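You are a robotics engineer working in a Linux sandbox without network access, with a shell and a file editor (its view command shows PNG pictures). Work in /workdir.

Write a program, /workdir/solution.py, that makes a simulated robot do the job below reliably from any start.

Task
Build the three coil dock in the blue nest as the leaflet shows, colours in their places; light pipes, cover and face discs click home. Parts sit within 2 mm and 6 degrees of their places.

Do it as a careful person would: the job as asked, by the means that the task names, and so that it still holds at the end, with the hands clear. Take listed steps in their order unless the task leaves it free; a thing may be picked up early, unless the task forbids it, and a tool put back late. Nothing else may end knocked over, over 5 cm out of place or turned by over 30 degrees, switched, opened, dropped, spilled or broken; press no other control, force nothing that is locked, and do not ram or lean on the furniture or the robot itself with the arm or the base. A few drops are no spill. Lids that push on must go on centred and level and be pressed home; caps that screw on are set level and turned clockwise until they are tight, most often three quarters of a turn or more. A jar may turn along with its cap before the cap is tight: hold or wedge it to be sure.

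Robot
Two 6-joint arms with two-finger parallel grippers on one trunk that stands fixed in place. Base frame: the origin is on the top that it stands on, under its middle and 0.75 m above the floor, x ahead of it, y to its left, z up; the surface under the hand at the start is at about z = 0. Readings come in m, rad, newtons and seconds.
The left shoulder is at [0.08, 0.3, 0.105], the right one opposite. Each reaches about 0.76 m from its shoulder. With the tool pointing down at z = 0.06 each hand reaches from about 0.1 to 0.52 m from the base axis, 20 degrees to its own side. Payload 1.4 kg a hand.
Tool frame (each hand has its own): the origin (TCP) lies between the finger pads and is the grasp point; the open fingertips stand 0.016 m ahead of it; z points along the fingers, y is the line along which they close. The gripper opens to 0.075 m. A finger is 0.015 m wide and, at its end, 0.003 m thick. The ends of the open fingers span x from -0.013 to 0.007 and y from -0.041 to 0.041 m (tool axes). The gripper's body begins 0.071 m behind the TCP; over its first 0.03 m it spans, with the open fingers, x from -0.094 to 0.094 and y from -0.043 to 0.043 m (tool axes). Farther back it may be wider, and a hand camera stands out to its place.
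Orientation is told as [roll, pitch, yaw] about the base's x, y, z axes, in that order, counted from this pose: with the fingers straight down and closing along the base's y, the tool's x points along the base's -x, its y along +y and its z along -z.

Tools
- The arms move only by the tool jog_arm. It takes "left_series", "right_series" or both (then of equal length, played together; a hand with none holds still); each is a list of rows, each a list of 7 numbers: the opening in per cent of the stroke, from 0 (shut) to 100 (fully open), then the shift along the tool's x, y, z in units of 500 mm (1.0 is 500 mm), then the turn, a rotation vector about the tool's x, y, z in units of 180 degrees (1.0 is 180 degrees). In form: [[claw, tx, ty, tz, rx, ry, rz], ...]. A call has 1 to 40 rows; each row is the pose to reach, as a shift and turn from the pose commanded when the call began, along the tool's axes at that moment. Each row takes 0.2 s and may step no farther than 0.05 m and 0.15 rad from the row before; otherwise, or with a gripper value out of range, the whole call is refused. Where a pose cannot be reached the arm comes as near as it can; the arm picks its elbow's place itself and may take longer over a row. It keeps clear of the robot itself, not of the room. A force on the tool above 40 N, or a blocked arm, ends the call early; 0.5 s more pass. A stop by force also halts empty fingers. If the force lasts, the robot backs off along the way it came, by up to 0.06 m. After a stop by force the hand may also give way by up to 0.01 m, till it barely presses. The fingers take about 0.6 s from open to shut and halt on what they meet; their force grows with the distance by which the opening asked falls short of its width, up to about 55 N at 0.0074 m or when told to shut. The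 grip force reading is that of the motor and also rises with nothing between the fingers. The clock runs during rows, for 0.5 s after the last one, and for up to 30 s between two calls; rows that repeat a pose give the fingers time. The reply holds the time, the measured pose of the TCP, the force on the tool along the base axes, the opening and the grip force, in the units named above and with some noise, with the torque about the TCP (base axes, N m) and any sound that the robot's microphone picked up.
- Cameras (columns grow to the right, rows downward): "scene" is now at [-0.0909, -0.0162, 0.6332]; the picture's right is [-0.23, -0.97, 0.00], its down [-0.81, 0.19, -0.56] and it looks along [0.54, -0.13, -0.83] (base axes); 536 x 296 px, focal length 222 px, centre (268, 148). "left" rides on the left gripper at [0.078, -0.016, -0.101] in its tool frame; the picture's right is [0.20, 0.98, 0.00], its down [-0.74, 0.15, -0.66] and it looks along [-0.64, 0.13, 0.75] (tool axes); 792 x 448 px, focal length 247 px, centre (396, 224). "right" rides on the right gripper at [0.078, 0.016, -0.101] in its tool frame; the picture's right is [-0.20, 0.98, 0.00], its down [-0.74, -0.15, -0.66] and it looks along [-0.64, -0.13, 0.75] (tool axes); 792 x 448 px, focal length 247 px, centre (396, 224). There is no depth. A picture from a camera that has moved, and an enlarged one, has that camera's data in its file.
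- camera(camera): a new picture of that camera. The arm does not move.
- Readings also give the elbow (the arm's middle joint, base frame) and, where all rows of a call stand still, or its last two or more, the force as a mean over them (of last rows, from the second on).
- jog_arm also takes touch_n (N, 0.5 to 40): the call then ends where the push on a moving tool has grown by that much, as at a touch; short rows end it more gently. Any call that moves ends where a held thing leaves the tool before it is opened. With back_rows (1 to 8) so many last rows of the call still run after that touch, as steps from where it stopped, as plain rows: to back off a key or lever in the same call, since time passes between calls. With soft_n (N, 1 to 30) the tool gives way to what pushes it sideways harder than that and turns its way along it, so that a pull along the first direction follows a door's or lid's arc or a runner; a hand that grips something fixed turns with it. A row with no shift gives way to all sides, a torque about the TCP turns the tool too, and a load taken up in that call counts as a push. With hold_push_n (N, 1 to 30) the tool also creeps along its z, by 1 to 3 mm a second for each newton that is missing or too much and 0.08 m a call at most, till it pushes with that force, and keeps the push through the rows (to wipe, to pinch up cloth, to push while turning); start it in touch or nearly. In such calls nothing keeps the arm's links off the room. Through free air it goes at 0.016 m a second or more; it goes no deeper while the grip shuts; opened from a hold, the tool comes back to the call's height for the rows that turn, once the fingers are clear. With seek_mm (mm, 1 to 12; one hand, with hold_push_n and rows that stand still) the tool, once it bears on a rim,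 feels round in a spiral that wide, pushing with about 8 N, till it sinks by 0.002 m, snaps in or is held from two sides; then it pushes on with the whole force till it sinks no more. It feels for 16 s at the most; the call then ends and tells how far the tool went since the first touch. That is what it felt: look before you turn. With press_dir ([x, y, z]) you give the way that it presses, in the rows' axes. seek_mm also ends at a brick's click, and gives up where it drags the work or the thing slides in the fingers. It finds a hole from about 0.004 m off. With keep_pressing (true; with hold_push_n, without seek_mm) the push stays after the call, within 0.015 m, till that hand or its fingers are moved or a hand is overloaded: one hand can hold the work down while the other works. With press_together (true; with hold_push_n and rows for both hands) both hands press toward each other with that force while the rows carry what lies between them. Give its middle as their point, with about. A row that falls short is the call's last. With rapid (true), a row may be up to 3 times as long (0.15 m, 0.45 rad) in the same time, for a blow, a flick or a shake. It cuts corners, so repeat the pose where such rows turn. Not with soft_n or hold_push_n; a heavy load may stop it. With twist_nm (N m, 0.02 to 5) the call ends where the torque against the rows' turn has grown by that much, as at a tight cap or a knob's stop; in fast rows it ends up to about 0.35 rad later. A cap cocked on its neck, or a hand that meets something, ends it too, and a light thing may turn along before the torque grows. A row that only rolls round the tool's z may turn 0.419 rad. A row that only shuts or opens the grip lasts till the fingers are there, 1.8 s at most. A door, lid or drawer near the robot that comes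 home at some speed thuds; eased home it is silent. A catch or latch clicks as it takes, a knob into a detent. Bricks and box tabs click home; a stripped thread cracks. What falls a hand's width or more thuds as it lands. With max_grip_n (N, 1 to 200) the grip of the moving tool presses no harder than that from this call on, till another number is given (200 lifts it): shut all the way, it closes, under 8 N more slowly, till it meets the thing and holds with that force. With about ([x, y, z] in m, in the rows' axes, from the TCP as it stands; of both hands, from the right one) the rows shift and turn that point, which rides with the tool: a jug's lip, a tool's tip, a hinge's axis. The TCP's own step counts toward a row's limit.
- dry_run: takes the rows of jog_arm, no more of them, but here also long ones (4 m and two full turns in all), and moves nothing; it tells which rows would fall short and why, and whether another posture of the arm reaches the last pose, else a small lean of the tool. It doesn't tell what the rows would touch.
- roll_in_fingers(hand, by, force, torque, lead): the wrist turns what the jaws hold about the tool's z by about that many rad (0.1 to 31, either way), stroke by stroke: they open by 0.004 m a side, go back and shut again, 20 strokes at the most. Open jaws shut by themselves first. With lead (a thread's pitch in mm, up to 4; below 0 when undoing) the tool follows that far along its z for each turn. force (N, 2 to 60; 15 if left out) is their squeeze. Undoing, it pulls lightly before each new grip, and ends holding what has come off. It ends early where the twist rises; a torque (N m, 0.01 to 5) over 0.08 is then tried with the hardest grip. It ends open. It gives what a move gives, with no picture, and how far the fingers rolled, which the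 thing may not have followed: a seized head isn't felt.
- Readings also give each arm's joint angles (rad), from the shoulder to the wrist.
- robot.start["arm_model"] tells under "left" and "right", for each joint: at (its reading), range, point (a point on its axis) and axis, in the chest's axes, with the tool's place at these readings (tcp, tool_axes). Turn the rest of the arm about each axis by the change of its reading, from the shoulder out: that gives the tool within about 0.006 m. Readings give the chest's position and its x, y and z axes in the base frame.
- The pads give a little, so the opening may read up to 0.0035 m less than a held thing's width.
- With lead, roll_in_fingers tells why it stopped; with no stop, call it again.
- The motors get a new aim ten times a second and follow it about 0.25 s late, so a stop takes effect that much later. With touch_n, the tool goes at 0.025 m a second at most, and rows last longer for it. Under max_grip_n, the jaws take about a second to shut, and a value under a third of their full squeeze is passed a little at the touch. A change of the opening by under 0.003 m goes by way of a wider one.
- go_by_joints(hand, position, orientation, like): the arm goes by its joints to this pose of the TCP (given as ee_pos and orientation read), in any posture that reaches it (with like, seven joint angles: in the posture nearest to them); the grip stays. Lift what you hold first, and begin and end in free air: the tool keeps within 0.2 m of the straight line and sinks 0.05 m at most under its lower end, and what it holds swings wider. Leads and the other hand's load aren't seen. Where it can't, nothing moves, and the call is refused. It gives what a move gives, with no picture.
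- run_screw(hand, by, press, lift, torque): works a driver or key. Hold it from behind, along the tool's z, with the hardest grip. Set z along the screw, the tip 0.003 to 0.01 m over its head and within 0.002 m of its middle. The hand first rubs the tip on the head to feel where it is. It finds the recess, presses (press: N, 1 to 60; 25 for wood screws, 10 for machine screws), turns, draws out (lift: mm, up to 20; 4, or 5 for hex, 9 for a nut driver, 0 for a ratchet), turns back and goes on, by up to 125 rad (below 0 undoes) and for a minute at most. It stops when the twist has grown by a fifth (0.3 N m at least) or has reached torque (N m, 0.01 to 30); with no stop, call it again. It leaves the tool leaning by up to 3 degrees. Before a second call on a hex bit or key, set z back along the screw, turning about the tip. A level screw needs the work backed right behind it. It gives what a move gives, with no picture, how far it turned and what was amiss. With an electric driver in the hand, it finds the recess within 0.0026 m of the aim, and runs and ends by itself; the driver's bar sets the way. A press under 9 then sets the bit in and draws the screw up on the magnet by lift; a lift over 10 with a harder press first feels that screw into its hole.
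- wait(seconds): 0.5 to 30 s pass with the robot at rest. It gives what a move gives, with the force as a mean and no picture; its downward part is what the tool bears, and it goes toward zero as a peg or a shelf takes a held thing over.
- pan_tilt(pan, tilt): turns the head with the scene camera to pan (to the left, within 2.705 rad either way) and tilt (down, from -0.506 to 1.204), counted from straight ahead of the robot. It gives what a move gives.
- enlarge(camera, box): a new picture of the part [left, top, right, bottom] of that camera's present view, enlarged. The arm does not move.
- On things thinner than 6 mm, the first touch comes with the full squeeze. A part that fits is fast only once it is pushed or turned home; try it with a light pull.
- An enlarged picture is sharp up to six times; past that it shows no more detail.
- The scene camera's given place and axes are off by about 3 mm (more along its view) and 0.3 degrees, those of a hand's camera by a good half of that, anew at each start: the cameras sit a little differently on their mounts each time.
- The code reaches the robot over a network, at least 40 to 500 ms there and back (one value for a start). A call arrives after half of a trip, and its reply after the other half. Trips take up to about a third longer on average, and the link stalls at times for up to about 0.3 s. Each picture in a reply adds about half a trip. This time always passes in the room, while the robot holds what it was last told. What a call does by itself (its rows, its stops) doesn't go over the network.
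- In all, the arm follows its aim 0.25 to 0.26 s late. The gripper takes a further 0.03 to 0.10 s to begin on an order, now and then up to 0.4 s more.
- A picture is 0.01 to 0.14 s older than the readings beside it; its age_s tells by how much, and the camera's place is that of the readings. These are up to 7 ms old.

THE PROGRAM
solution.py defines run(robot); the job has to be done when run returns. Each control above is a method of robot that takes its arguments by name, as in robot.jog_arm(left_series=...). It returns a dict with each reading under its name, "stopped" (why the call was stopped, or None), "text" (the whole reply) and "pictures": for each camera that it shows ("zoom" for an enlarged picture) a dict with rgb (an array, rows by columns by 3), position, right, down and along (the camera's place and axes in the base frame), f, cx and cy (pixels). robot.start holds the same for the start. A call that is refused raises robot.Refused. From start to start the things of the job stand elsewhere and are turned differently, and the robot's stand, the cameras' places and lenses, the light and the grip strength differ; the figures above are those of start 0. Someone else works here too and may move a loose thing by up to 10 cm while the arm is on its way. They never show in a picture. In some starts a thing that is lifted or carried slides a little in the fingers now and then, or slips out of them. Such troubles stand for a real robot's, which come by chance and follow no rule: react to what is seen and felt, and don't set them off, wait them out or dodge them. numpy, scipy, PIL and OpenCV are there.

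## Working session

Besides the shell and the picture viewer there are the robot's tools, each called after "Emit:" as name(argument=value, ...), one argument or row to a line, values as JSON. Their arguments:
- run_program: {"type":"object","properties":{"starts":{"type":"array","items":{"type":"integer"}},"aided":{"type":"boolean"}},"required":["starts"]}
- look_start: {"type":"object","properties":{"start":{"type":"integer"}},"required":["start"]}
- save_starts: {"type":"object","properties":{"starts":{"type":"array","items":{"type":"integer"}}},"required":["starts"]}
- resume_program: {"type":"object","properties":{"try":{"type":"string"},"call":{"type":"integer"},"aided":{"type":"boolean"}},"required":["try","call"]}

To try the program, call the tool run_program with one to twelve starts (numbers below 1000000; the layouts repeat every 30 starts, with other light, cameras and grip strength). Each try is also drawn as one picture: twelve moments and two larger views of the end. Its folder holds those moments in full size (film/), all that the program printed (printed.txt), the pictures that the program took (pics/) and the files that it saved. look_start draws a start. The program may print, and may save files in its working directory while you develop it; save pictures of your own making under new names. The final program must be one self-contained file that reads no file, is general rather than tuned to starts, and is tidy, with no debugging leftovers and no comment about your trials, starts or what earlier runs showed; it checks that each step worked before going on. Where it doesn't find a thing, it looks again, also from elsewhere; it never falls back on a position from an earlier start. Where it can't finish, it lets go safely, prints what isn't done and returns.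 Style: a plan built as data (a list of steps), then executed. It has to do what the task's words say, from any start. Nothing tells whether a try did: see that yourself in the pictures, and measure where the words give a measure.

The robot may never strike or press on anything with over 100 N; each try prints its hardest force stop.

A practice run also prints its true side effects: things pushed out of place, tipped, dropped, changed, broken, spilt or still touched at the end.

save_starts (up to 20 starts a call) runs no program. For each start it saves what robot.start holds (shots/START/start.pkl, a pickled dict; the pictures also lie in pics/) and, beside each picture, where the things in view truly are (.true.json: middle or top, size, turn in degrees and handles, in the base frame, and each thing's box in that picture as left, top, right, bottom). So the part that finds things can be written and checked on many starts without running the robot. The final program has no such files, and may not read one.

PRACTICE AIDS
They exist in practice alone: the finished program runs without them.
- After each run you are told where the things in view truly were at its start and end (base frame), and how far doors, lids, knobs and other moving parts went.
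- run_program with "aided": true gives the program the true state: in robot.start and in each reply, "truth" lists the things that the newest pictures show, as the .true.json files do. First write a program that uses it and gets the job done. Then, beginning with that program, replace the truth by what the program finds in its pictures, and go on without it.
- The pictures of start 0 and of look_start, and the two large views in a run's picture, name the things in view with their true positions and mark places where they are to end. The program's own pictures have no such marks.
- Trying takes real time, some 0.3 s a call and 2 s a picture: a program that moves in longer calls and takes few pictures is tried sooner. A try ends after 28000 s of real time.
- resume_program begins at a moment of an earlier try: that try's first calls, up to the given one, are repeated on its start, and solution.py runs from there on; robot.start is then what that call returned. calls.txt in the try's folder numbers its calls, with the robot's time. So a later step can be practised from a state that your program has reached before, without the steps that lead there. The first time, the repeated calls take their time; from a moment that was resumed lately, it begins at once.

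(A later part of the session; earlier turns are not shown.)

```bash
cd /workdir && for f in exp/g*.py; do echo "## $f"; head -c 2500 $f; done | head -150
```

```text
## exp/g1.py

def run(robot):
    import time
    f=open('exp.txt','w',buffering=1)
    aim=read_pose(robot.start,'right')
    def dry(tools,op=75):
        rows=[[op,*(s[3:]/.5),*(s[:3]/np.pi)] for s in (step_between(aim,t) for t in tools)]
        t=time.time()
        try: r=robot.dry_run(right_series=np.array(rows).tolist())
        except robot.Refused as e: print('REFUSED',e,file=f); return
        print(round(time.time()-t,2),list(r.keys()),r['text'],file=f)
    def T(x,y,z,yaw=0,pitch=0): return pose(turn_z(yaw*DEG)@turn_y(-pitch*DEG)@TOOL_DOWN,(x,y,z))
    dry([T(.12,-.402,z,7,-8) for z in (.2,.15,.12,.1,.09,.08,.07,.06,.05,.04,.03,.02,.01)])
    dry([T(.12,-.402,.05,7,-8)])
    dry([T(.12,-.402,.05,7,-8)],0)
    dry([T(.12,-.402,.02,7,-8)])
    dry([T(.2,-.402,.02,7,-8)])
    dry([T(x,-.402,.02,7,-8) for x in np.arange(.2,0,-.01)])
    dry([T(x,-.402,.05,7,-8) for x in np.arange(.2,0,-.01)])
    print('done')
## exp/g10.py
import pickle,numpy as np,time,sys
from scipy.optimize import least_squares
np.set_printoptions(precision=1,suppress=True,linewidth=200)
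exec(''.join(open('/workdir/src/%s.py'%f).read() for f in('00_head','30_arm')))
Bd,LB,Fr,LF=pickle.load(open('/workdir/exp/guard2.pkl','rb'))
T=np.r_[Bd,Fr]; L=np.r_[LB,LF]; nb=len(Bd)
def seg(p,a,b):
    d=b-a; s=np.clip(((p-a)*d).sum(-1)/((d*d).sum(-1)+1e-9),0,1); return np.linalg.norm(p-a-s[...,None]*d,axis=-1)
H0=np.array([(5,41,-2,2),(-18,38,-10,8),(0,53,-53,8),(-49,34,-59,27),(-84,53,-59,8),(-56,18,-82,37),(-44,20,-166,37)],float)
x0=np.r_[H0.ravel(),86,19,-115,12, 74,38,45, 50,0, 50,35, 0,0,30,60, 0,-20,30, 40,40]
def gaps(x,idx):
    H=x[:28].reshape(-1,4); hb=np.r_[H,H*[1,-1,1,1],x[None,28:32]]; bl,bz,br,sr,sz,ur,u0,fx,f0,f1,fr,m0,m1,mr,wr,ar=x[32:]
    p=np.einsum('nij,kj->nki',T[idx,:3,:3],hb[:,:3])+T[idx,None,:3,3]*1e3; r=hb[:,3]
    sh,el,w4,w5=(L[idx,k,None,:3,3]*1e3 for k in (2,3,4,5)); V=np.array
    lp=np.concatenate([w4,(w4+el)/2,(3*w4+el)/4,w5],1); lr=V([ar,ar,ar,wr])
    G=[seg(p,V([60,-300-bl,bz]),V([60,-300+bl,bz]))-br-r,seg(p,V([60,300-bl,bz]),V([60,300+bl,bz]))-br-r,np.linalg.norm(p-sh-[0,0,sz],axis=-1)-sr-r,seg(p,sh+u0/264*(el-sh),el)-ur-r,
       seg(p,V([m0,0,0]),V([m1,0,300]))-mr-r,seg(p,V([fx,0,f0]),V([fx,0,f1]))-fr-r,seg(lp,V([m0,0,0]),V([2*m1-m0,0,600]))-mr-lr]
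    G=np.stack([g.min(1) for g in G],1); return G.min(1),G.argmin(1)
x=x0.copy()
for rep in range(3):
    g=gaps(x,np.arange(len(T)))[0]; idx=np.nonzero((np.arange(len(T))<nb)|(g<3))[0]
    def res(x): g=gaps(x,idx)[0]; return np.r_[np.where(idx<nb,g,np.minimum(g+3,0)),.1*(x-x0)]
    x=least_squares(res,x,loss='soft_l1',f_scale=2,max_nfev=25).x
print(x[:32].reshape(-1,4)); print(dict(zip('bl,bz,br,sr,sz,ur,u0,fx,f0,f1,fr,m0,m1,mr,wr,ar'.split(','),x[32:].round(1).tolist())))
g,c=gaps(x,np.arange(nb)); print(np.percentile(g,[1,5,25,50,75,95,99,100]))
for cc in range(7):
    if (c==cc).any(): print(cc,(c==cc).sum(),np.percentile(g[c==cc],[1,5,50,95,100]))
## exp/g2.py

def run(robot):
    import time,re,pickle,os
    seed=int(os.getcwd().split('start')[-1]); rng=np.random.default_rng(seed); out=[]
    def T(p,yaw=0,pitch=0): return pose(turn_z(yaw)@turn_y(-pitch)@TOOL_DOWN,p)
    def ok(h,t):
        q=joints_for(h,t)
        if q is None or q[2]<FOREARM_BEND+.2 or (np.minimum(q-JOINT_LOW,JOINT_HIGH-q)<.03).any(): return None
        if np.linalg.norm(apply(t,-WRIST_TO_TOOL)[:2]-column(h)[:2])<.05: return None
        return q
    t0=time.time()
    while time.time()-t0<420:
        h='right' if rng.random()<.75 else 'left'; s=SIDE[h]; aim=read_pose(robot.start,h); q0=joints_for(h,aim)
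        u=rng.random()
        if u<.6: goal=np.array([.06,s*.3+rng.uniform(-.1,.1),rng.uniform(.01,.16)])
        elif u<.8: goal=np.array([0,0,rng.uniform(.01,.2)])
        else: goal=np.array([.06,-s*.3+rng.uniform(-.0,.1)*s,rng.uniform(.01,.12)])
        a=rng.uniform(-1.9,1.9); e=rng.choice([0,0,rng.uniform(0,1)])
        d=np.array([np.cos(a)*np.cos(e),np.sin(a)*np.cos(e),np.sin(e)])
        yaw,pitch=rng.uniform(-np.pi,np.pi),rng.choice([0,rng.uniform(-.5,.6)])
        tools=[T(goal+r*d,yaw,pitch) for r in np.arange(.23,0.0,-.008)]
        qs=[ok(h,t) for t in tools]
        n=next((i for i,q in enumerate(qs) if q is None or i and np.abs(q-qs[i-1]).max()>.3),len(qs))
        if n<14: continue
        lead=[forward(h,q0+k*(qs[0]-q0)) for k in np.linspace(0,1,9)[1:-1]]
        tools=lead+tools[:n]; op=rng.choice([0,30,60,100])
        rows=[[op,*(x[3:]/.5),*(x[:3]/np.pi)] for x in (step_between(aim,t) for t in tools)]
        try: r=robot.dry_run(**{h+'_series':np.array(rows).tolist()})['text']
        except robot.Refused as e: r='REFUSED %s'%e
        out.append((h,op,np.array(tools),r))
    pickle.dump(out,open('probe.pkl','wb'))
    print('done',len(out))
## exp/g3.py
import pickle,re,glob,sys,numpy as np
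exec(open('/workdir/src/00_head.py').read()); exec(open('/workdir/src/30_arm.py').read())
P=[p for f in sorted(glob.glob('/workdir/runs/022_start*/probe.pkl')) for p in pickle.load(open(f,'rb'))]
free=[];hit=[];why=Counter()
for h,op,tools,r in P:
    if r.startswith('REFUSED'): why['refused']+=1; continue
    m=re.search(r'\(row (\d+): ([^;]*); short by ([\d.]+) m and ([\d.]+)',r)
    n=len(tools)
    if m:
        n=int(m[1])-1; why[m[2][:45]+(' lead' if n<9 else '')]+=1
        if 'meet' in m[2] and n>=9: hit.append((h,op,tools[n],tools[n-1],float(m[3]),float(m[4]),m[2]))
    else: why[r[:30]]+=1
    free+=[(h,op,t) for t in tools[:n]]
if __name__=='__main__':
    print(why,len(free),len(hit))
    import cv2
    im=np.full((900,1500,3),255,np.uint8)
    for h,op,t,t0,sh,sr,w in hit:
        p=t[:3,3]*[1,-SIDE[h],1]; c=cv2.applyColorMap(np.uint8([[min(255,p[2]*1200)]]),cv2.COLORMAP_JET)[0,0].tolist()
        cv2.circle(im,(int(750-p[1]*1300),int(450-p[0]*1300)),3,c,-1)
        cv2.circle(im,(int(750-p[1]*1300),int(890-p[2]*1000)),2,(0,0,0),-1)
    for y in(-.3,0,.3): cv2.drawMarker(im,(int(750-y*1300),int(450-(.06 if y else 0)*1300)),(0,0,0))
    cv2.imwrite('/workdir/view/a.png',im)
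## exp/g4.py
import sys; sys.path.insert(0,'/workdir/exp')
from g3 import *
import cv2
# boundary estimate: last free pose advanced by (step - short)
B=[]
for h,op,t,t0,sh,sr,w in hit:
    if 'other' in w: continue
    B.append((h,op,t,sh,joints_for(h,t)))
print(Counter(round(b[3],3) for b in B).most_common(15))
im=np.full((900,1500,3),255,np.uint8)
for h,op,t,sh,q in B:
    p=t[:3,3]*[1,-SIDE[h],1]
    if p[1]>-.13: continue
    c={0:(255,0,0),30:(0,160,0),60:(0,160,255),100:(0,0,255)}[op]
    if abs(p[1]+.3)<.05: cv2.circle(im,(int(20+(p[0]-.06)*3000),int(880-p[2]*3000)),2,c,-1)
    r=np.hypot(p[0]-.06,max(0,abs(p[1]+.3)-.065))
    if abs(p[1]+.3)>.08: cv2.circle(im,(int(770+r*3000),int(880-p[2]*3000)),2,c,-1)
    if .03<p[2]<.06: cv2.circle(im,(int(750-(p[1]+.3)*2500),int(400-(p[0]-.06)*2500)),2,c,-1)
for x in np.arange(0,.2,.02):
    cv2.putText(im,'%d'%(x*1e3),(int(20+x*3000),895),0,.4,(0,0,0)); cv2.putText(im,'%d'%(x*1e3),(int(770+x*3000),895),0,.4,(0,0,0))
cv2.drawMarker(im,(750,400),(0,0,0))
cv2.imwrite('/workdir/view/a.png',im)
## exp/g5.py
import sys; sys.path.insert(0,'/workdir/exp')
from g3 import *
from scipy.optimize import least_squares
np.set_printoptions(precision=1,suppress=True,linewidth=200)
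M=np.diag([1,-1,1,1.])
def mir(h,t): return t if h=='right' else M@t@M
Bd=[]
for h,op,t,t0,sh,sr,w in hit:
    if 'other' in w: continue
    d=t[:3,3]-t0[:3,3]; Bd.append(mir(h,shifted(t,-sh*d/np.linalg.norm(d))))
Bd=np.array(Bd); Fr=np.array([mir(h,t) for h,op,t in free])
def frames(T):
    q=np.array([joints_for('right',t) for t in T]); pts=np.array([linkage('right',x)[2] for x in q]); return q,pts
qB,pB=frames(Bd)
pickle.dump((Bd,Fr,qB,pB),open('/workdir/exp/guard.pkl','wb'))
own=Bd[:,1,3]<-.15
T=Bd[own]
# single hand point vs. single base capsule along y
def segd(p,a,b):
    d=b-a; s=np.clip(((p-a)*d).sum(-1)/((d*d).sum(-1)+1e-12),0,1); return np.linalg.norm(p-a-s[...,None]*d,axis=-1)
```

```bash
cd /workdir && cat build.sh && wc -l src/*.py && cat src/60_room.py
```

```text
#!/bin/bash
# build.sh [hook ...]  -> solution.py
cd /workdir; cat src/*.py > solution.py; for h in "$@"; do cat hooks/$h.py >> solution.py; done; python -m py_compile solution.py && wc -l solution.py
   109 src/00_head.py
   182 src/10_shape.py
   183 src/20_fit.py
   108 src/22_chart.py
   173 src/25_parts.py
   147 src/27_plan.py
    59 src/30_arm.py
    72 src/40_belief.py
   251 src/50_robot.py
   308 src/60_room.py
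   318 src/70_scene.py
   416 src/80_work.py
  2326 total


# ---------------------------------------------------------------- keeping clear of things

SPARE, CLUTTER = 5 * MM, 28 * MM
UPRIGHT = np.radians([0, 8, -8, 15, -15, 22, -22])
PITCHES = np.r_[UPRIGHT, np.radians([30, -30, 35, 40, -38, 45, -45, -50, -55])]
PARKED = np.array([0.0, -0.7, 1.55, 0.6, np.pi / 2, 1.4])
PAD = np.array([(x, 0, z) for x in np.linspace(-10.5, 5, 32) for z in np.linspace(-6, 16.5, 46)])
FINGER_BALLS = np.array([(x, y, z, radius) for z, y, radius, xs in (
    (14.8, 1.5, 1.7, (-9, -5, -1, 3.5)), (10, 2, 2.4, (-10, -5.5, -1, 4)), (3, 2.5, 3.5, (-13, -5, 3)),
    (-6, 3, 4.5, (-19, -9, 2)), (-16, 4.5, 6, (-24, -12, 1)), (-30, 7.5, 9, (-32, -17, -2)),
    (-50, 12, 14, (-42, -24, -6))) for x in xs])
BODY_BALLS = np.array([(x, y, -88, 24) for x in (-72, -44, -14) for y in (-34, 0, 34)]
                      + [(-44, 0, -125, 36), (-44, 0, -166, 40), (15, 0, -122, 14), (45, 0, -112, 18)])

# The robot keeps these balls of its left hand, whatever the opening, out of rods (ends, radius) round
# its own base, the other arm and the mast. For the right hand the rods are mirrored.
GUARDED = np.array([(x, side * y, z, radius) for side in (-1, 1) for x, y, z, radius in (
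    (6, 42, -1, -1), (-20, 39, -9, 4), (2, 47, -27, 4), (-2, 52, -53, 9), (-48, 31, -60, 30),
    (-85, 53, -64, 7), (-69, 22, -102, 29), (-44, 21, -118, 38), (82, 20, -144, 16))]) * MM
GUARDS = np.array([(60, 228, 37, 60, 372, 37, 50), (60, -228, 37, 60, -372, 37, 72),
                   (80, -300, 105, -90, -300, 307, 76), (3, 0, 0, 3, 0, 35, 57),
                   (35, 0, 20, -75, 0, 300, 30)]) * MM

Carry = namedtuple("Carry", "cost thing arm grip grasp source target")


def cheapest(carries):
    return min(filter(None, carries), key=lambda carry: carry.cost, default=None)


def above(frame, height):
    return frame @ level(0, 0, height)


def hover_of(thing, grip):
    """How far above its grasp the hand first stops to look at a part."""
    return (thing.kind.size[2] - grip.tips + 22) * MM


def grasp_pose(grip, yaw, pitch):
    """The tool's pose in a part's frame, leaning about the line along which the fingers close."""
    rotation = turn_y(-pitch) @ TOOL_DOWN
    pad = PAD @ rotation.T
    rise = grip.tips - pad[:, 2].min()
    touching = (pad[:, 2] + rise <= grip.top) & (pad[:, 2] + rise >= 0)
    return level(grip.x * MM, 0, 0, yaw) @ pose(rotation, np.r_[-pad[touching, 0].mean(), 0, rise] * MM)


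def rolled(grasp, grip, sign=1):
    """The grasp with the grip's roll: about the tool's x, through the middle of the grip."""
    pivot = pose(None, grip.middle)
    return pivot @ pose(turn(sign * grip.roll * DEG * grasp[:3, 0])) @ inverse(pivot) @ grasp


def hand_balls(arm, opening):
    """Balls (x, y, z, radius) that fill the hand, in the tool's frame: the fingers come first."""
    finger = FINGER_BALLS * MM + (0, opening / 2, 0, 0)
    return np.vstack([finger, finger * (1, -1, 1, 1), BODY_BALLS * MM, np.r_[arm.mount[:3, 3], 15 * MM]])


def part_balls(kind, where):
    """Points on the underside and the top of a part."""
    length, width, height = np.array(kind.size) * MM
    xs, ys = np.linspace(-length, length, 3 + int(length / 0.012)), np.linspace(-width, width, 3)
    points = [(x, y, z) for x in xs for y in ys for z in (0, height)]
    return np.c_[apply(where, points), np.zeros(len(points))]


def placed_balls(where, balls):
    return np.c_[apply(where, balls[:, :3]), balls[:, 3]]


def arm_balls(hand, joints):
    """The tool's pose, and balls that fill the upper arm (the first five), forearm and wrist."""
    tool, axes, points = linkage(hand, joints)
    shares = np.linspace(0, 1, 5)[:, None]
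    middles = np.vstack([points[1] + shares * (points[2] - points[1]),
                         points[2] + shares[1:] * (points[3] - points[2]),
                         points[4] + 0.045 * SIDE[hand] * axes[4]])
    return tool, np.c_[middles, [0.042] * 4 + [0.06] + [0.045] * 4 + [0.04]]


def ball_gap(a, b):
    return (np.linalg.norm(a[:, None, :3] - b[:, :3], axis=2) - a[:, 3:] - b[:, 3]).min()


def guard_gap(arm, joints):
    """How far the hand is from where the robot would refuse to take it, for fear of meeting itself."""
    tool, _, points = linkage(arm.name, joints - arm.errors[0])
    rods = np.vstack([GUARDS * SIDE[arm.name] ** np.array([0, 1, 0, 0, 1, 0, 0]),
                      np.r_[points[1], points[2], 54 * MM]])
    offsets, spans = apply(tool, GUARDED[:, :3])[:, None] - rods[:, :3], rods[:, 3:6] - rods[:, :3]
    shares = ((offsets * spans).sum(2) / (spans ** 2).sum(1)).clip(0, 1)
    return (np.linalg.norm(offsets - shares[..., None] * spans, axis=2) - rods[:, 6] - GUARDED[:, 3:]).min()


def robot_stand():
    s = Shape()
    s.drum(0, 0, 54, 0, 47)
    s.box(-36, 36, -36, 36, 0, 63)
    s.drum(0, 0, 34, 0, 106)
    s.hull(np.vstack([circle(23, 106), circle(25, 300, x=-75)]))
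    s.drum(-90, 0, 50, 290, 700)
    for y in (-300, 300):
        s.drum(60, y, 42, 0, 90)
        s.box(15, 95, y - 102, y + 102, 0, 5)
    return s


STAND = robot_stand()


class Room:
    """Plans grasps and ways that keep an arm, and what it holds, clear of everything else."""

    def __init__(self, arms, things):
        self.arms, self.things = arms, things
        self.fixtures, self.spurned = [(STAND, np.eye(4))], []

    def fence(self, low, high):
        """Keeps the arms over the bench: there may be walls beside it and machines behind it."""
        s, (_, right), (far, left) = Shape(), low / MM, high / MM
        s.box(far - 20, 2000, -2000, 2000, 0, 2000)
        s.box(-2000, 2000, -2000, right - 70, 0, 2000)
        s.box(-2000, 2000, left + 70, 2000, 0, 2000)
        self.fixtures[1:] = [(s, np.eye(4))]

    def gaps(self, balls, ignore=(), ground=0.0):
        """How far each ball stays from the ground and from all that is known to lie on the bench."""
        gap = balls[:, 2] - ground
        lying = [(t.shape, t.pose) for t in self.things if not t.holder and t not in ignore]
        for shape, where in self.fixtures + lying:
            local = apply(inverse(where), balls[:, :3])
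            outside = np.maximum(shape.bounds[0] - local, local - shape.bounds[1]).max(1)
            near = outside < balls[:, 3] + 0.04
            if near.any():
                gap[near] = np.minimum(gap[near], shape.distances(local[near]))
        return gap - balls[:, 3]

    def body_gap(self, arm, path, carried, ignore=(), ground=0.0):
        """The least gap of the arm's links and of balls that its tool carries, along a path."""
        least, moving = np.inf, []
        for joints in path:
            tool, links = arm_balls(arm.name, joints)
            balls = placed_balls(tool, carried)
            least = min(least, ball_gap(balls, links[:5]) + 4 * MM, guard_gap(arm, joints) + 4 * MM)
            moving += [balls, links[3:]]
        moving = np.vstack(moving)
        for other in self.arms:
            if other is not arm:
                least = min(least, ball_gap(moving, arm_balls(other.name, PARKED)[1]))
        return min(least, self.gaps(moving, ignore, ground).min())

    @staticmethod
    def reach(arm, tool, margin=0.04):
        """Joint angles for a tool pose, if it is well within reach."""
        joints = joints_for(arm.name, tool)
        if joints is None or joints[2] < FOREARM_BEND + 8 * margin:
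            return None
        if np.linalg.norm(apply(tool, -WRIST_TO_TOOL)[:2] - column(arm.name)[:2]) < 0.05:
            return None
        motors = joints - arm.errors[0]
        return joints if (np.minimum(motors - JOINT_LOW, JOINT_HIGH - motors) > margin).all() else None

    def raised(self, arm, joints, height, outward):
        """The arm with its tool so much higher and farther out, leaning outward if it must. Or None."""
        tool, axes, _ = linkage(arm.name, joints)
        position = tool[:3, 3] + height * UP + outward * np.cross(axes[1], UP)
        for lean in np.arange(0, 0.9, 0.05):
            if (found := self.reach(arm, pose(turn(-lean * axes[1]) @ tool[:3, :3], position), 0.02)) is not None:
                return found
        return None

    def way(self, arm, goal):
        """Corners of a way to the goal's joint angles: up, over, and down. None if there is no way."""
        start, carried = arm.joints, hand_balls(arm, arm.opening)
        if arm.held:
            carried = np.vstack([hand_balls(arm, arm.read("gripper_width")),
                                 part_balls(arm.held.kind, arm.held.pose)])

        def gap(a, b, ground=CLUTTER):
            count = 2 + int(np.abs(b - a).max() / 0.04)
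            return self.body_gap(arm, np.linspace(a, b, count), carried, ground=ground)

        def lifts(joints):
            """Higher and higher postures near these joint angles that come no nearer to anything."""
            found, least = [joints], min(gap(joints, joints, 0) - 2 * MM, 10 * MM)
            for height in (0.02, 0.04, 0.07, 0.11):
                options = []
                for slant in (0, 0.5, 1, 2, -0.5):
                    up = self.raised(arm, joints, height, slant * height)
                    if up is not None and gap(joints, up, 0) > least:
                        options.append((gap(up, up, 0), up))
                        if options[-1][0] > 15 * MM:
                            break
                found.append(max(options, key=lambda option: option[0], default=(0, found[-1]))[1])
            return found

        def lowered(legs):
            """A part is carried low, so that it does not fall far if it slips."""
            spots = [legs[0]]
            for a, b in zip(legs, legs[1:]):
                spots += list(np.linspace(a, b, 2 + int(np.abs(b - a).max() / 0.25))[1:])
            for drop, k in itertools.product((0.04, 0.02, 0.02, 0.01, 0.005), range(1, len(spots) - 1)):
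                low = self.raised(arm, spots[k], -drop, 0)
                if low is not None and min(gap(spots[k - 1], low), gap(low, spots[k + 1])) > 15 * MM:
                    spots[k] = low
            return spots

        ups, downs, random = lifts(start), lifts(goal), np.random.default_rng(0)
        for margin in (15 * MM, 7 * MM, 2 * MM):
            starts = [i for i, up in enumerate(ups) if gap(up, up) > margin]
            ends = [j for j, down in enumerate(downs) if gap(down, down) > margin]
            pairs = [(ups[i], downs[j]) for i, j in sorted(itertools.product(starts, ends), key=sum)]
            detours = (self.detour(arm, *random.choice(pairs), random, boldness)
                       for boldness in np.linspace(0.3, 1.8, 150) if pairs)
            for legs in itertools.chain(pairs, filter(None, detours)):
                if all(gap(a, b) > margin for a, b in zip(legs, legs[1:])):
                    return [*(lowered(legs) if arm.held else legs), goal]
        return None

    def detour(self, arm, start, goal, random, boldness):
        """A way by two more postures, higher up and mostly drawn in toward the arm's column. Or None."""
        outward, rise, corners = random.uniform(-0.2, 0.08) * boldness, random.uniform(0, 0.1) * boldness, []
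        for share in np.sort(random.uniform(-0.2, 1.2, 2).clip(0, 1)):
            joints = start + share * (goal - start)
            joints[5] = start[5] + random.uniform(-0.3, 1.3) * (goal[5] - start[5])
            corners.append(self.raised(arm, joints, rise, outward))
        return None if any(corner is None for corner in corners) else [start, *corners, goal]

    def lookout(self, arm, point):
        """A tool pose from which the hand's camera sees a point well, or None."""
        options = []
        for yaw, pitch, distance, aside in itertools.product(np.arange(0, WHOLE, 15 * DEG), np.arange(-0.4, 0.7, 0.2),
                                                             (0.27, 0.33, 0.4), (0, -0.6, 0.6)):
            tool = pose(turn_z(yaw) @ turn_y(-pitch) @ TOOL_DOWN)
            ray = np.array([aside, -0.37, 1])
            tool[:3, 3] = point - apply(tool @ arm.mount, distance * ray / np.linalg.norm(ray))
            if (joints := self.reach(arm, tool, 0.08)) is not None:
                options.append((abs(pitch) + 4 * distance + abs(aside) + 0.4 * abs(joints[5]), joints))
        for _, joints in sorted(options, key=lambda option: option[0]):
            tool, links = arm_balls(arm.name, joints)
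            if (not Balls(links[:9]).hides(point[None], apply(tool, arm.mount[:3, 3]))[0]
                    and self.body_gap(arm, [joints], hand_balls(arm, STROKE)) > 0.025):
                return tool
        return None

    def stance_cost(self, arm, thing, frame, grip, grasp, rise):
        """How awkward it is to have the hand at a part in that frame, and up to rise above it.

        A stance that was spurned, since something went wrong in it, costs more.
        """
        tools = [drawn_back(frame @ grasp, height) for height in (0, rise / 3, rise)]
        path = [self.reach(arm, tool, margin) for tool, margin in zip(tools, (0.04, 0.03, 0.015))]
        if any(joints is None for joints in path):
            return np.inf
        fingers, body = np.split(hand_balls(arm, grip.width * MM + 2 * SPARE), [2 * len(FINGER_BALLS)])
        finger_gap = self.gaps(np.vstack([placed_balls(tool, fingers) for tool in tools]), [thing]).min()
        body_gap = self.body_gap(arm, path, body, [thing])
        if not thing.holder:
            body_gap = min(body_gap, (thing.shape.distances(apply(grasp, body[:, :3])) - body[:, 3]).min())
        if finger_gap < -0.5 * MM or body_gap < 4 * MM:
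            return np.inf
        slack = np.minimum(path - JOINT_LOW, JOINT_HIGH - path).min()
        stretch = min(path[0][2], path[-1][2]) - FOREARM_BEND
        spurns = sum(np.abs(step_between(tools[0], tool) / (0.5, 0.5, 0.5, 0.03, 0.02, 0.07)).max() < 1
                     for tool in self.spurned)
        return (2 * np.exp(-finger_gap / (2 * MM)) + 2 * np.exp(-body_gap / (10 * MM)) + 2 * spurns ** 2
                + 0.5 * np.exp(-slack / 0.08) + 3 * np.exp(-stretch / 0.3) + 0.05 * abs(path[0][5]))

    def touch(self, thing, frames, spots, pitches=UPRIGHT, rolls=(0,)):
        """The handiest arm and pose for the shut fingers on a spot of a part's top, in all the frames. Or None."""
        height, options = thing.kind.size[2], []
        for arm, pitch, roll, yaw in itertools.product(self.arms, pitches, rolls, np.arange(0, WHOLE, 15 * DEG)):
            grip = Grip(0, height, height + 0.5, roll=roll)
            for spot in spots:
                grasp = level(*spot) @ rolled(grasp_pose(grip, yaw, pitch), grip)
                cost = 5 * pitch ** 2 + abs(roll) / 20 + 0.5 * np.linalg.norm((arm.tool - frames[0])[:3, 3])
                for frame in frames:
                    if cost < np.inf:
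                        cost += self.stance_cost(arm, thing, frame, grip, grasp, 25 * MM)
                if cost < np.inf:
                    options.append((cost, arm, grasp))
        return min(options, key=lambda option: option[0])[1:] if options else None

    def carry(self, thing, source, target, rise, pitches=UPRIGHT, yaw_step=15):
        """The handiest way for one arm to take a part from one frame to another, or None."""
        best = None
        for pitch, grip, arm in itertools.product(pitches, thing.kind.grips, self.arms):
            base = 3 * thing.kind.grips.index(grip) + 2.5 * (pitch / 0.5) ** 2
            if best and base >= best.cost:
                continue
            yaws = np.radians(grip.yaws or range(0, 360, yaw_step))
            grasps = [grasp_pose(grip, yaw, pitch) for yaw in yaws]
            takes = [self.stance_cost(arm, thing, source, grip, rolled(g, grip), hover_of(thing, grip))
                     for g in grasps]
            if min(takes) == np.inf:
                continue
            puts = [self.stance_cost(arm, thing, target, grip, g, rise) for g in grasps]
            for i, j in itertools.product(range(len(yaws)), repeat=2):
                cost, period = base + takes[i] + puts[j], thing.kind.period
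                alike = not period or abs(wrapped(yaws[j] - yaws[i], period)) < 0.01
                if alike and cost < (best.cost if best else np.inf):
                    best = Carry(cost, thing, arm, grip, rolled(grasps[i], grip), source,
                                 target @ level(0, 0, 0, yaws[j] - yaws[i]))
        return best
```

```bash
cd /workdir && cat src/80_work.py | head -420
```

```text
# ---------------------------------------------------------------- the work

ATTEMPTS = 8
HANDY = 6
PUSHES = 3, 5, 7, 9
FLUSH, DRAG = 1.5 * MM, 45 * MM
SEATED = spread_of(0.7 * DEG, 0.7 * DEG, 0.4 * MM, 0.7 * MM)
UNSEATED = spread_of(6 * DEG, 3 * DEG, 2 * MM, 4 * MM)
SLID = np.diag(np.square([1 * DEG, 7 * DEG, 3 * DEG, 3 * MM, 0.5 * MM, 3 * MM]))


def misfit(kind, seat, place):
    """How far a part is from its seat at its worst end: sideways, and in height."""
    step = step_between(twin(seat, place, kind.period), place)
    length, width = np.array(kind.size[:2]) * MM
    return (np.linalg.norm(step[3:5]) + abs(step[2]) * length,
            abs(step[5]) + np.hypot(step[0] * width, step[1] * length))


def overhang(arm):
    """How far the hand reaches below the foot of the part that it holds."""
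    balls = placed_balls(inverse(arm.held.pose), hand_balls(arm, arm.grip.width * MM))
    return max(0, (balls[:, 3] - balls[:, 2]).max())


class Builder(Scene):
    """Carries out the steps of the plan."""

    def __init__(self, robot):
        super().__init__(robot)
        self.clicking, self.unheard = [], []

    @property
    def all_clicked(self):
        """Whether every clicking part up to the present step has been heard to go home and stay."""
        return self.link.clicks >= len(self.clicking)

    # ---- taking and leaving a part

    def see_held(self, arm, pictures=None):
        """Finds out how the part lies in the fingers; it may have slid."""
        thing = arm.held
        carry = carry_steps(thing.pose)
        doubt = carry @ SLID @ carry.T
        if not (pictures and self.sight(arm, pictures, thing, doubt)
                or self.look(arm, thing, 4 * MM, doubt) or self.look(arm, thing, 12 * MM, 5 * doubt)):
            raise Trouble(f"the {thing.kind.name} is not seen in the fingers")

    def approach(self, carry):
        """Brings the open hand over a part and looks. Tells whether it lies as the plan had it."""
        arm, thing, kind = carry.arm, carry.thing, carry.thing.kind
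        self.find_bearings(arm)
        arm.opening = min(STROKE, carry.grip.width * MM + 2 * SPARE + 0.02)
        self.go(arm, drawn_back(carry.source @ carry.grasp, hover_of(thing, carry.grip)))
        if not self.look(arm, thing, 15 * MM, PUSHED, least=0.7):
            self.lose(thing)
            raise Trouble(f"the {kind.name} is not where it was seen")
        if kind.long:
            self.tell_ends(arm, thing)
        off = step_between(carry.source, twin(thing.pose, carry.source, kind.period))
        return np.abs(off[:3]).max() < 4 * DEG and np.abs(off[3:]).max() < 12 * MM

    def take(self, carry):
        arm, grip, thing, kind = carry.arm, carry.grip, carry.thing, carry.thing.kind
        hover, opening = hover_of(thing, grip), min(STROKE, grip.width * MM + 2 * SPARE)

        def tool_at(height):
            return drawn_back(twin(thing.pose, carry.source, kind.period) @ carry.grasp, height)

        arm.opening = opening
        for height, margin in ((hover - 17 * MM, 5 * MM), (1.5 * MM if grip.push else 0, 3 * MM)):
            arm.line(tool_at(height), 5 * MM)
            if not self.look(arm, thing, margin):
                self.lose(thing)
                raise Trouble(f"the {kind.name} has moved")
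        for tolerance in (1.2 * MM, 2 * MM, 2 * MM):
            if not grip.push and np.linalg.norm((arm.tool - tool_at(0))[:3, 3] * (1, 1, 1.3)) > tolerance:
                arm.line(tool_at(0))
        if grip.push:
            arm.line(tool_at(0), free=False, push=grip.push)
        if (arm.tool - tool_at(0))[2, 3] > max(2.5, 0.3 * (grip.top - grip.tips)) * MM:
            raise Trouble(f"the fingers do not get down beside the {kind.name}")
        arm.set_opening(0, max_grip_n=kind.squeeze)
        if not arm.closed_on(grip):
            arm.set_opening(opening)
            self.belief.loosen(thing, PUSHED / 4)
            raise Trouble(f"the fingers did not close on the {kind.name}")
        self.attach(arm, thing, grip)
        arm.rise(hover)
        self.see_held(arm)

    def attach(self, arm, thing, grip):
        """The part now rides with the tool, centred and squared by the fingers."""
        terms = [(thing, np.eye(6)), (arm, arm.pull(thing.pose))]
        held = inverse(rolled(inverse(thing.pose) @ arm.tool, grip, -1))
        held[1, 3] -= apply(held, grip.middle)[1]
        thing.pose, thing.holder, arm.held, arm.grip = held, arm, thing, grip
        self.belief.renew(thing, spread_of(1 * DEG, 1.5 * DEG, 0.6 * MM, 0.4 * MM), terms)

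    def let_go(self, arm):
        """Opens the fingers a little and lifts them over the part."""
        thing, place = arm.held, arm.held.place
        self.belief.renew(thing, spread_of(1 * DEG, 1 * DEG, 1 * MM, 1 * MM),
                          [(thing, np.eye(6)), (arm, -arm.pull(place))])
        thing.pose, thing.holder, arm.held = place, None, None
        arm.set_opening(arm.grip.width * MM + 8 * MM)
        arm.rise(hover_of(thing, arm.grip) - 6 * MM)

    def set_down(self, arm, tool):
        """Stands the part on the bench, about where it would be with the tool in that pose."""
        def landing():
            place = tool @ arm.held.pose
            return level(*place[:2, 3], overhang(arm), yaw_of(place)) @ inverse(arm.held.pose)

        self.go(arm, drawn_back(landing(), 20 * MM))
        with suppress(Trouble):
            self.see_held(arm)
        arm.line(landing(), 3 * MM, free=False, push=4)
        self.let_go(arm)

    def set_aside(self, arm):
        """Stands the part on a free spot of the bench that the arm can reach as it holds it."""
        thing, grasp, options = arm.held, inverse(arm.held.pose), []
        for spot in self.free_spots(thing.kind, thing.place[:3, 3]):
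            for yaw in np.arange(0, WHOLE, thing.kind.period or 15 * DEG):
                frame = spot @ level(0, 0, overhang(arm) + MM, yaw)
                options.append((self.room.stance_cost(arm, thing, frame, arm.grip, grasp, 25 * MM), frame))
            if min(cost for cost, _ in options) < 4:
                break
        cost, frame = min(options, key=lambda option: option[0], default=(np.inf, None))
        if cost == np.inf:
            raise Trouble(f"there is no room to put the {thing.kind.name} down")
        self.set_down(arm, frame @ grasp)

    def drag(self, thing):
        """Draws a flat part a little way toward the dock, with the shut fingers pressed on its top."""
        kind = thing.kind
        spots = np.vstack([np.zeros(3), circle(0.75 * MM, 0, 8) * kind.size])
        for shift in sorted(circle(DRAG, 0), key=lambda shift: shift @ (thing.pose - self.dock.pose)[:3, 3]):
            frames = [shifted(thing.pose, share * shift) for share in (0, 0.5, 1)]
            if (all(self.is_free(kind, frame, 0, 0.85, [thing]) for frame in frames[1:])
                    and (found := self.room.touch(thing, frames, spots, PITCHES, (0, 20, -20)))):
                arm, grasp = found
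                self.find_bearings(arm)
                arm.opening = 0
                self.go(arm, drawn_back(thing.pose @ grasp, 25 * MM))
                self.look(arm, thing, 15 * MM, PUSHED)
                arm.line(thing.pose @ grasp, 3 * MM, free=False, push=5)
                arm.line(shifted(arm.tool, shift), 3 * MM, free=False, push=5, bearing=True)
                arm.rise(25 * MM)
                thing.pose = frames[-1]
                self.belief.loosen(thing, PUSHED)
                if not self.look(arm, thing, 25 * MM, 4 * PUSHED, least=0.7):
                    self.lose(thing)
                return True
        return False

    # ---- bringing a part to its seat

    def clearance(self, step):
        """How high over its seat a part is clear of its guides and of the dock."""
        over_all = self.dock.shape.bounds[1, 2] - (NEST_TOP + step.z) * MM
        return max(step.kind.entry * MM, over_all if step.kind.long else 0)

    def relay(self, thing, target, rise, yaw_step=15):
        """A carry to a spot on the bench from which a part can be brought on to the target."""
        options, tried = [], []
        if self.room.carry(thing, thing.pose, thing.pose, 25 * MM, PITCHES, yaw_step) is None:
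            return None
        for spot in self.free_spots(thing.kind, 0.6 * target[:3, 3] + 0.4 * thing.pose[:3, 3]):
            if any(np.abs(step_between(spot, other) / np.repeat([0.4, 0.06], 3)).max() < 1 for other in tried):
                continue
            tried.append(spot)
            first = self.room.carry(thing, thing.pose, spot, 25 * MM, PITCHES, yaw_step)
            onward = first and self.room.carry(thing, spot, target, rise)
            if onward:
                options.append(first._replace(cost=first.cost + onward.cost + 2))
            if len(options) > 2 or len(tried) > 40:
                break
        return cheapest(options)

    def choose(self, things, target, rise):
        """The best carry of one of the things: to the bench, if none to the target is handy."""
        best = cheapest(self.room.carry(thing, thing.pose, target, rise) for thing in things)
        for thing in things:
            if best is None or best.cost > HANDY:
                best = cheapest([best, self.relay(thing, target, rise)])
        return best or cheapest(self.relay(thing, target, rise, yaw_step=5) for thing in things)

    def fetch(self, step):
        """Takes up a part for the step, and gives the carry that brings it to its seat."""
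        kind, target = step.kind, above(self.seat_of(step), step.kind.drop * MM)
        rise = self.clearance(step) + 14 * MM
        if self.missing()[kind]:
            self.survey(kind)
        things = [thing for thing in self.all_of(kind) if self.on_dock(thing.pose)] or self.all_of(kind)
        for _ in range(5):
            if (carry := self.choose(things, target, rise)) is None:
                for thing in things:
                    arm = self.watch(thing.pose[:3, 3])
                    if not (arm and self.look(arm, thing, 15 * MM, PUSHED, least=0.7)):
                        self.lose(thing)
                    elif kind not in (FLOOR, BOARD, PIPE) and self.drag(thing):
                        break
                raise Trouble(f"no {kind.name} lay where an arm could take it")
            things = [carry.thing]
            if self.approach(carry):
                self.take(carry)
                if self.on_dock(carry.target):
                    return carry
                self.set_down(carry.arm, carry.target @ carry.grasp)
        raise Trouble(f"the {kind.name} does not lie still")

    # ---- seating a part

    def see_dock(self, arm):
        """One picture of the dock, and of the part in the hand, to learn where the dock is."""
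        length = np.linspace(-0.155, 0.155, 32)
        points = apply(self.dock.pose, [(x, y, 0.015) for x in length for y in (-0.045, 0.045)])
        local = apply(inverse(arm.camera), points)
        shown = (local[:, 2] > 0.05) & (np.abs(local[:, :2]) < local[:, 2:] * (0.95, 0.55)).all(1)
        hidden = arm.held and arm.held.kind.long
        for _ in range(2):
            pictures = [arm.picture(None if hidden else np.vstack([points[shown], arm.tool[:3, 3]]))]
            if self.sight(arm, pictures, self.dock):
                return pictures
        raise Trouble("the dock is not seen clearly")

    def insert(self, step, carry, nudge):
        """Lines the part up over its seat and lowers it in, with a nudge. Tells whether it is home."""
        arm, thing, kind = carry.arm, carry.thing, step.kind
        clear, drop = self.clearance(step), kind.drop * MM

        def seat():
            return twin(self.seat_of(step), carry.target @ carry.grasp @ thing.pose, kind.period)

        def tool_at(height):
            return above(seat(), height) @ inverse(thing.pose)

        def look():
            self.see_held(arm, self.see_dock(arm))
            return misfit(kind, seat(), thing.place)

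        if thing.place[2, 3] > seat()[2, 3] + clear + 8 * MM or not self.on_dock(thing.place):
            if kind in (BOARD, COVER):
                self.peep(arm, tool_at(clear + 14 * MM))
            self.go(arm, tool_at(clear + 14 * MM))
            look()
        arm.line(tool_at(clear + 4 * MM), 4 * MM)
        for turn_of in range(5):
            if look()[0] < 0.6 * MM + 0.002 * kind.size[0] * MM and (turn_of or clear <= kind.entry * MM):
                break
            arm.line(tool_at((kind.entry + 3) * MM), 4 * MM)
        depth, clicks = max(drop, min(kind.entry - 5, 0.55 * kind.entry) * MM), self.link.clicks
        arm.line(shifted(tool_at(depth), nudge), 2 * MM, free=False)
        if depth > drop + 3 * MM and look()[1] > (depth + kind.entry * MM) / 2:
            return False
        for push in PUSHES if kind.spots else [0 if drop else 3]:
            if self.link.clicks <= clicks:
                arm.line(shifted(tool_at(drop), nudge), 3 * MM, free=False, push=push)
        if self.link.clicks > clicks:
            return True
        aside, high = look()
        return (aside < (2.5 if kind.spots or kind.long else 1.7) * MM
                and high < drop + (4 if kind.spots or kind.entry > 8 else 2.2) * MM)

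    def peep(self, arm, tool):
        """Stops beside the dock on the way in, while the part in the hand does not yet hide it."""
        for side in sorted((-1, 1), key=lambda side: side * tool[:3, 1] @ self.dock.pose[:3, 1] * SIDE[arm.name]):
            beside = shifted(tool, side * 0.06 * self.dock.pose[:3, 1])
            if self.room.reach(arm, beside) is not None:
                self.go(arm, beside)
                self.see_dock(arm)
                return

    def press(self, step, x):
        """Presses lightly with the shut fingers on a spot of a part in the dock, until it clicks."""
        kind, seat = step.kind, self.seat_of(step)
        thing = next((thing for thing in self.all_of(kind) if self.on_dock(thing.pose)), Thing(kind, seat))
        if found := self.room.touch(thing, [seat], [(x * MM, 0)]):
            arm, grasp = found
            self.find_bearings(arm)
            arm.opening = 0
            self.go(arm, above(seat, 15 * MM) @ grasp)
            self.see_dock(arm)
            arm.line(above(self.seat_of(step), 4 * MM) @ grasp, 4 * MM)
            for push in PUSHES:
                if not self.all_clicked:
                    arm.line(self.seat_of(step) @ grasp, 2 * MM, free=False, push=push)
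            arm.rise(25 * MM)

    def secure(self, step, thing):
        """While a click is owing, presses on the clicking parts, the newest first."""
        for earlier in 2 * self.clicking[::-1]:
            for x in earlier.kind.spots:
                if not self.all_clicked:
                    self.press(earlier, x)
        if not self.all_clicked:
            arm = self.watch(thing.pose[:3, 3])
            if step.kind.spots and not (arm and self.check(arm, step, thing) < FLUSH):
                raise Trouble(f"the {step.kind.name} has not clicked home")
            self.unheard.append(step.kind.name)
            self.link.clicks = len(self.clicking)

    def check(self, arm, step, thing, least=0.55):
        """Makes sure by eye that the part lies in its seat. Gives how high it stands."""
        kind = thing.kind
        thing.pose = twin(self.seat_of(step), thing.pose, kind.period)
        self.belief.renew(thing, SEATED, [(self.dock, carry_steps(inverse(self.dock.pose) @ thing.pose))])
        self.see_dock(arm)
        if not self.look(arm, thing, 5 * MM, UNSEATED, least=least, gain=0.03):
            self.lose(thing)
            raise Trouble(f"the {kind.name} is not seen in its place")
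        aside, high = misfit(kind, self.seat_of(step), thing.pose)
        limit = (4 if kind.spots else 2.2 + 0.008 * kind.size[0]) * MM
        if not (kind.spots and self.all_clicked) and (aside > 2 * MM or high > limit):
            raise Trouble(f"the {kind.name} does not sit right")
        return high

    def review(self, step):
        """After trouble at the dock: the part, if a fresh look finds it in its seat after all."""
        kind, seat = step.kind, self.seat_of(step)
        things = [thing for thing in self.all_of(kind) if misfit(kind, seat, thing.pose)[0] < 0.02]
        lost = any(k is kind and np.linalg.norm(point - seat[:3, 3]) < 0.08 for _, k, point in self.hints)
        if not (things or lost) or not (arm := self.watch(seat[:3, 3])):
            return None
        if not things:
            things = [Thing(kind, seat)]
            self.things += things
        try:
            high = self.check(arm, step, things[0], FAIR)
        except Trouble:
            return None
        return things[0] if high < FLUSH or self.all_clicked else None

    def place(self, step):
        """Brings a part and seats it. If it catches, it is nudged toward its seat the next time."""
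        carry, nudge = self.fetch(step), np.zeros(3)
        for _ in range(2):
            if self.insert(step, carry, nudge):
                self.let_go(carry.arm)
                self.check(carry.arm, step, carry.thing)
                return carry.thing
            nudge = np.clip(0.6 * (self.seat_of(step) - carry.thing.place)[:3, 3] * (1, 1, 0), -MM, MM)
        raise Trouble(f"the {step.kind.name} does not go in")

    def fit(self, step):
        """Does one step of the plan. The part then counts as a piece of the dock."""
        self.clicking = [earlier for earlier in PLAN[:PLAN.index(step) + 1] if earlier.kind.spots]
        thing = self.review(step) or self.place(step)
        for arm in self.arms:
            if (lacking := self.dock.shape.bounds[1, 2] + 0.025 - arm.tool[2, 3]) > 0:
                arm.rise(lacking)
        self.secure(step, thing)
        self.forget(thing)
        self.fitted.append(step)
        self.room.spurned.clear()
        self.dock.shape.add(thing.shape, step.x, NEST_TOP + step.z, edges=step.kind is not SINK)

    # ---- going through the plan

    def recover(self):
        """After some trouble, gets both hands clear and empty."""
        self.link.call("wait", seconds=0.5)
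        for arm in self.arms:
            if arm.held and not arm.closed_on(arm.grip):
                self.lose(arm.held)
                arm.set_opening(arm.grip.width * MM + SPARE)
            if arm.tool[2, 3] < 0.12:
                self.room.spurned.append(arm.tool)
                arm.rise(30 * MM)
            if arm.held:
                self.set_aside(arm)

    def persist(self, job, *arguments):
        """Does a job, beginning it again after any trouble."""
        for attempt in range(ATTEMPTS):
            try:
                if attempt:
                    self.recover()
                return job(*arguments)
            except Trouble as trouble:
                print(f"Trouble: {trouble}.")
        raise Trouble(f"gave up after {ATTEMPTS} attempts")

    def prepare(self):
        for arm in self.arms:
            if not arm.calibrated and not arm.calibrate():
                raise Trouble(f"the {arm.name} hand's camera does not see its fingers")
        self.survey(PLAN[0].kind)
        self.dock.shape = nest_shape()

    def withdraw(self):
        self.recover()
        for arm in self.arms:
            self.park(arm)


def run(robot):
    builder = Builder(robot)
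    try:
        builder.persist(builder.prepare)
        for step in PLAN:
            builder.persist(builder.fit, step)
    except Trouble as trouble:
        print(f"Stopped: {trouble}.")
    try:
        builder.persist(builder.withdraw)
    except Trouble:
        print("The hands could not be withdrawn.")
    if builder.unheard:
        print(f"A click stayed owing after the {', '.join(builder.unheard)}: a part may be loose.")
    left = ", ".join(step.kind.name for step in PLAN[len(builder.fitted):])
    print(f"Not fitted: {left}." if left else "All parts are fitted.")
```

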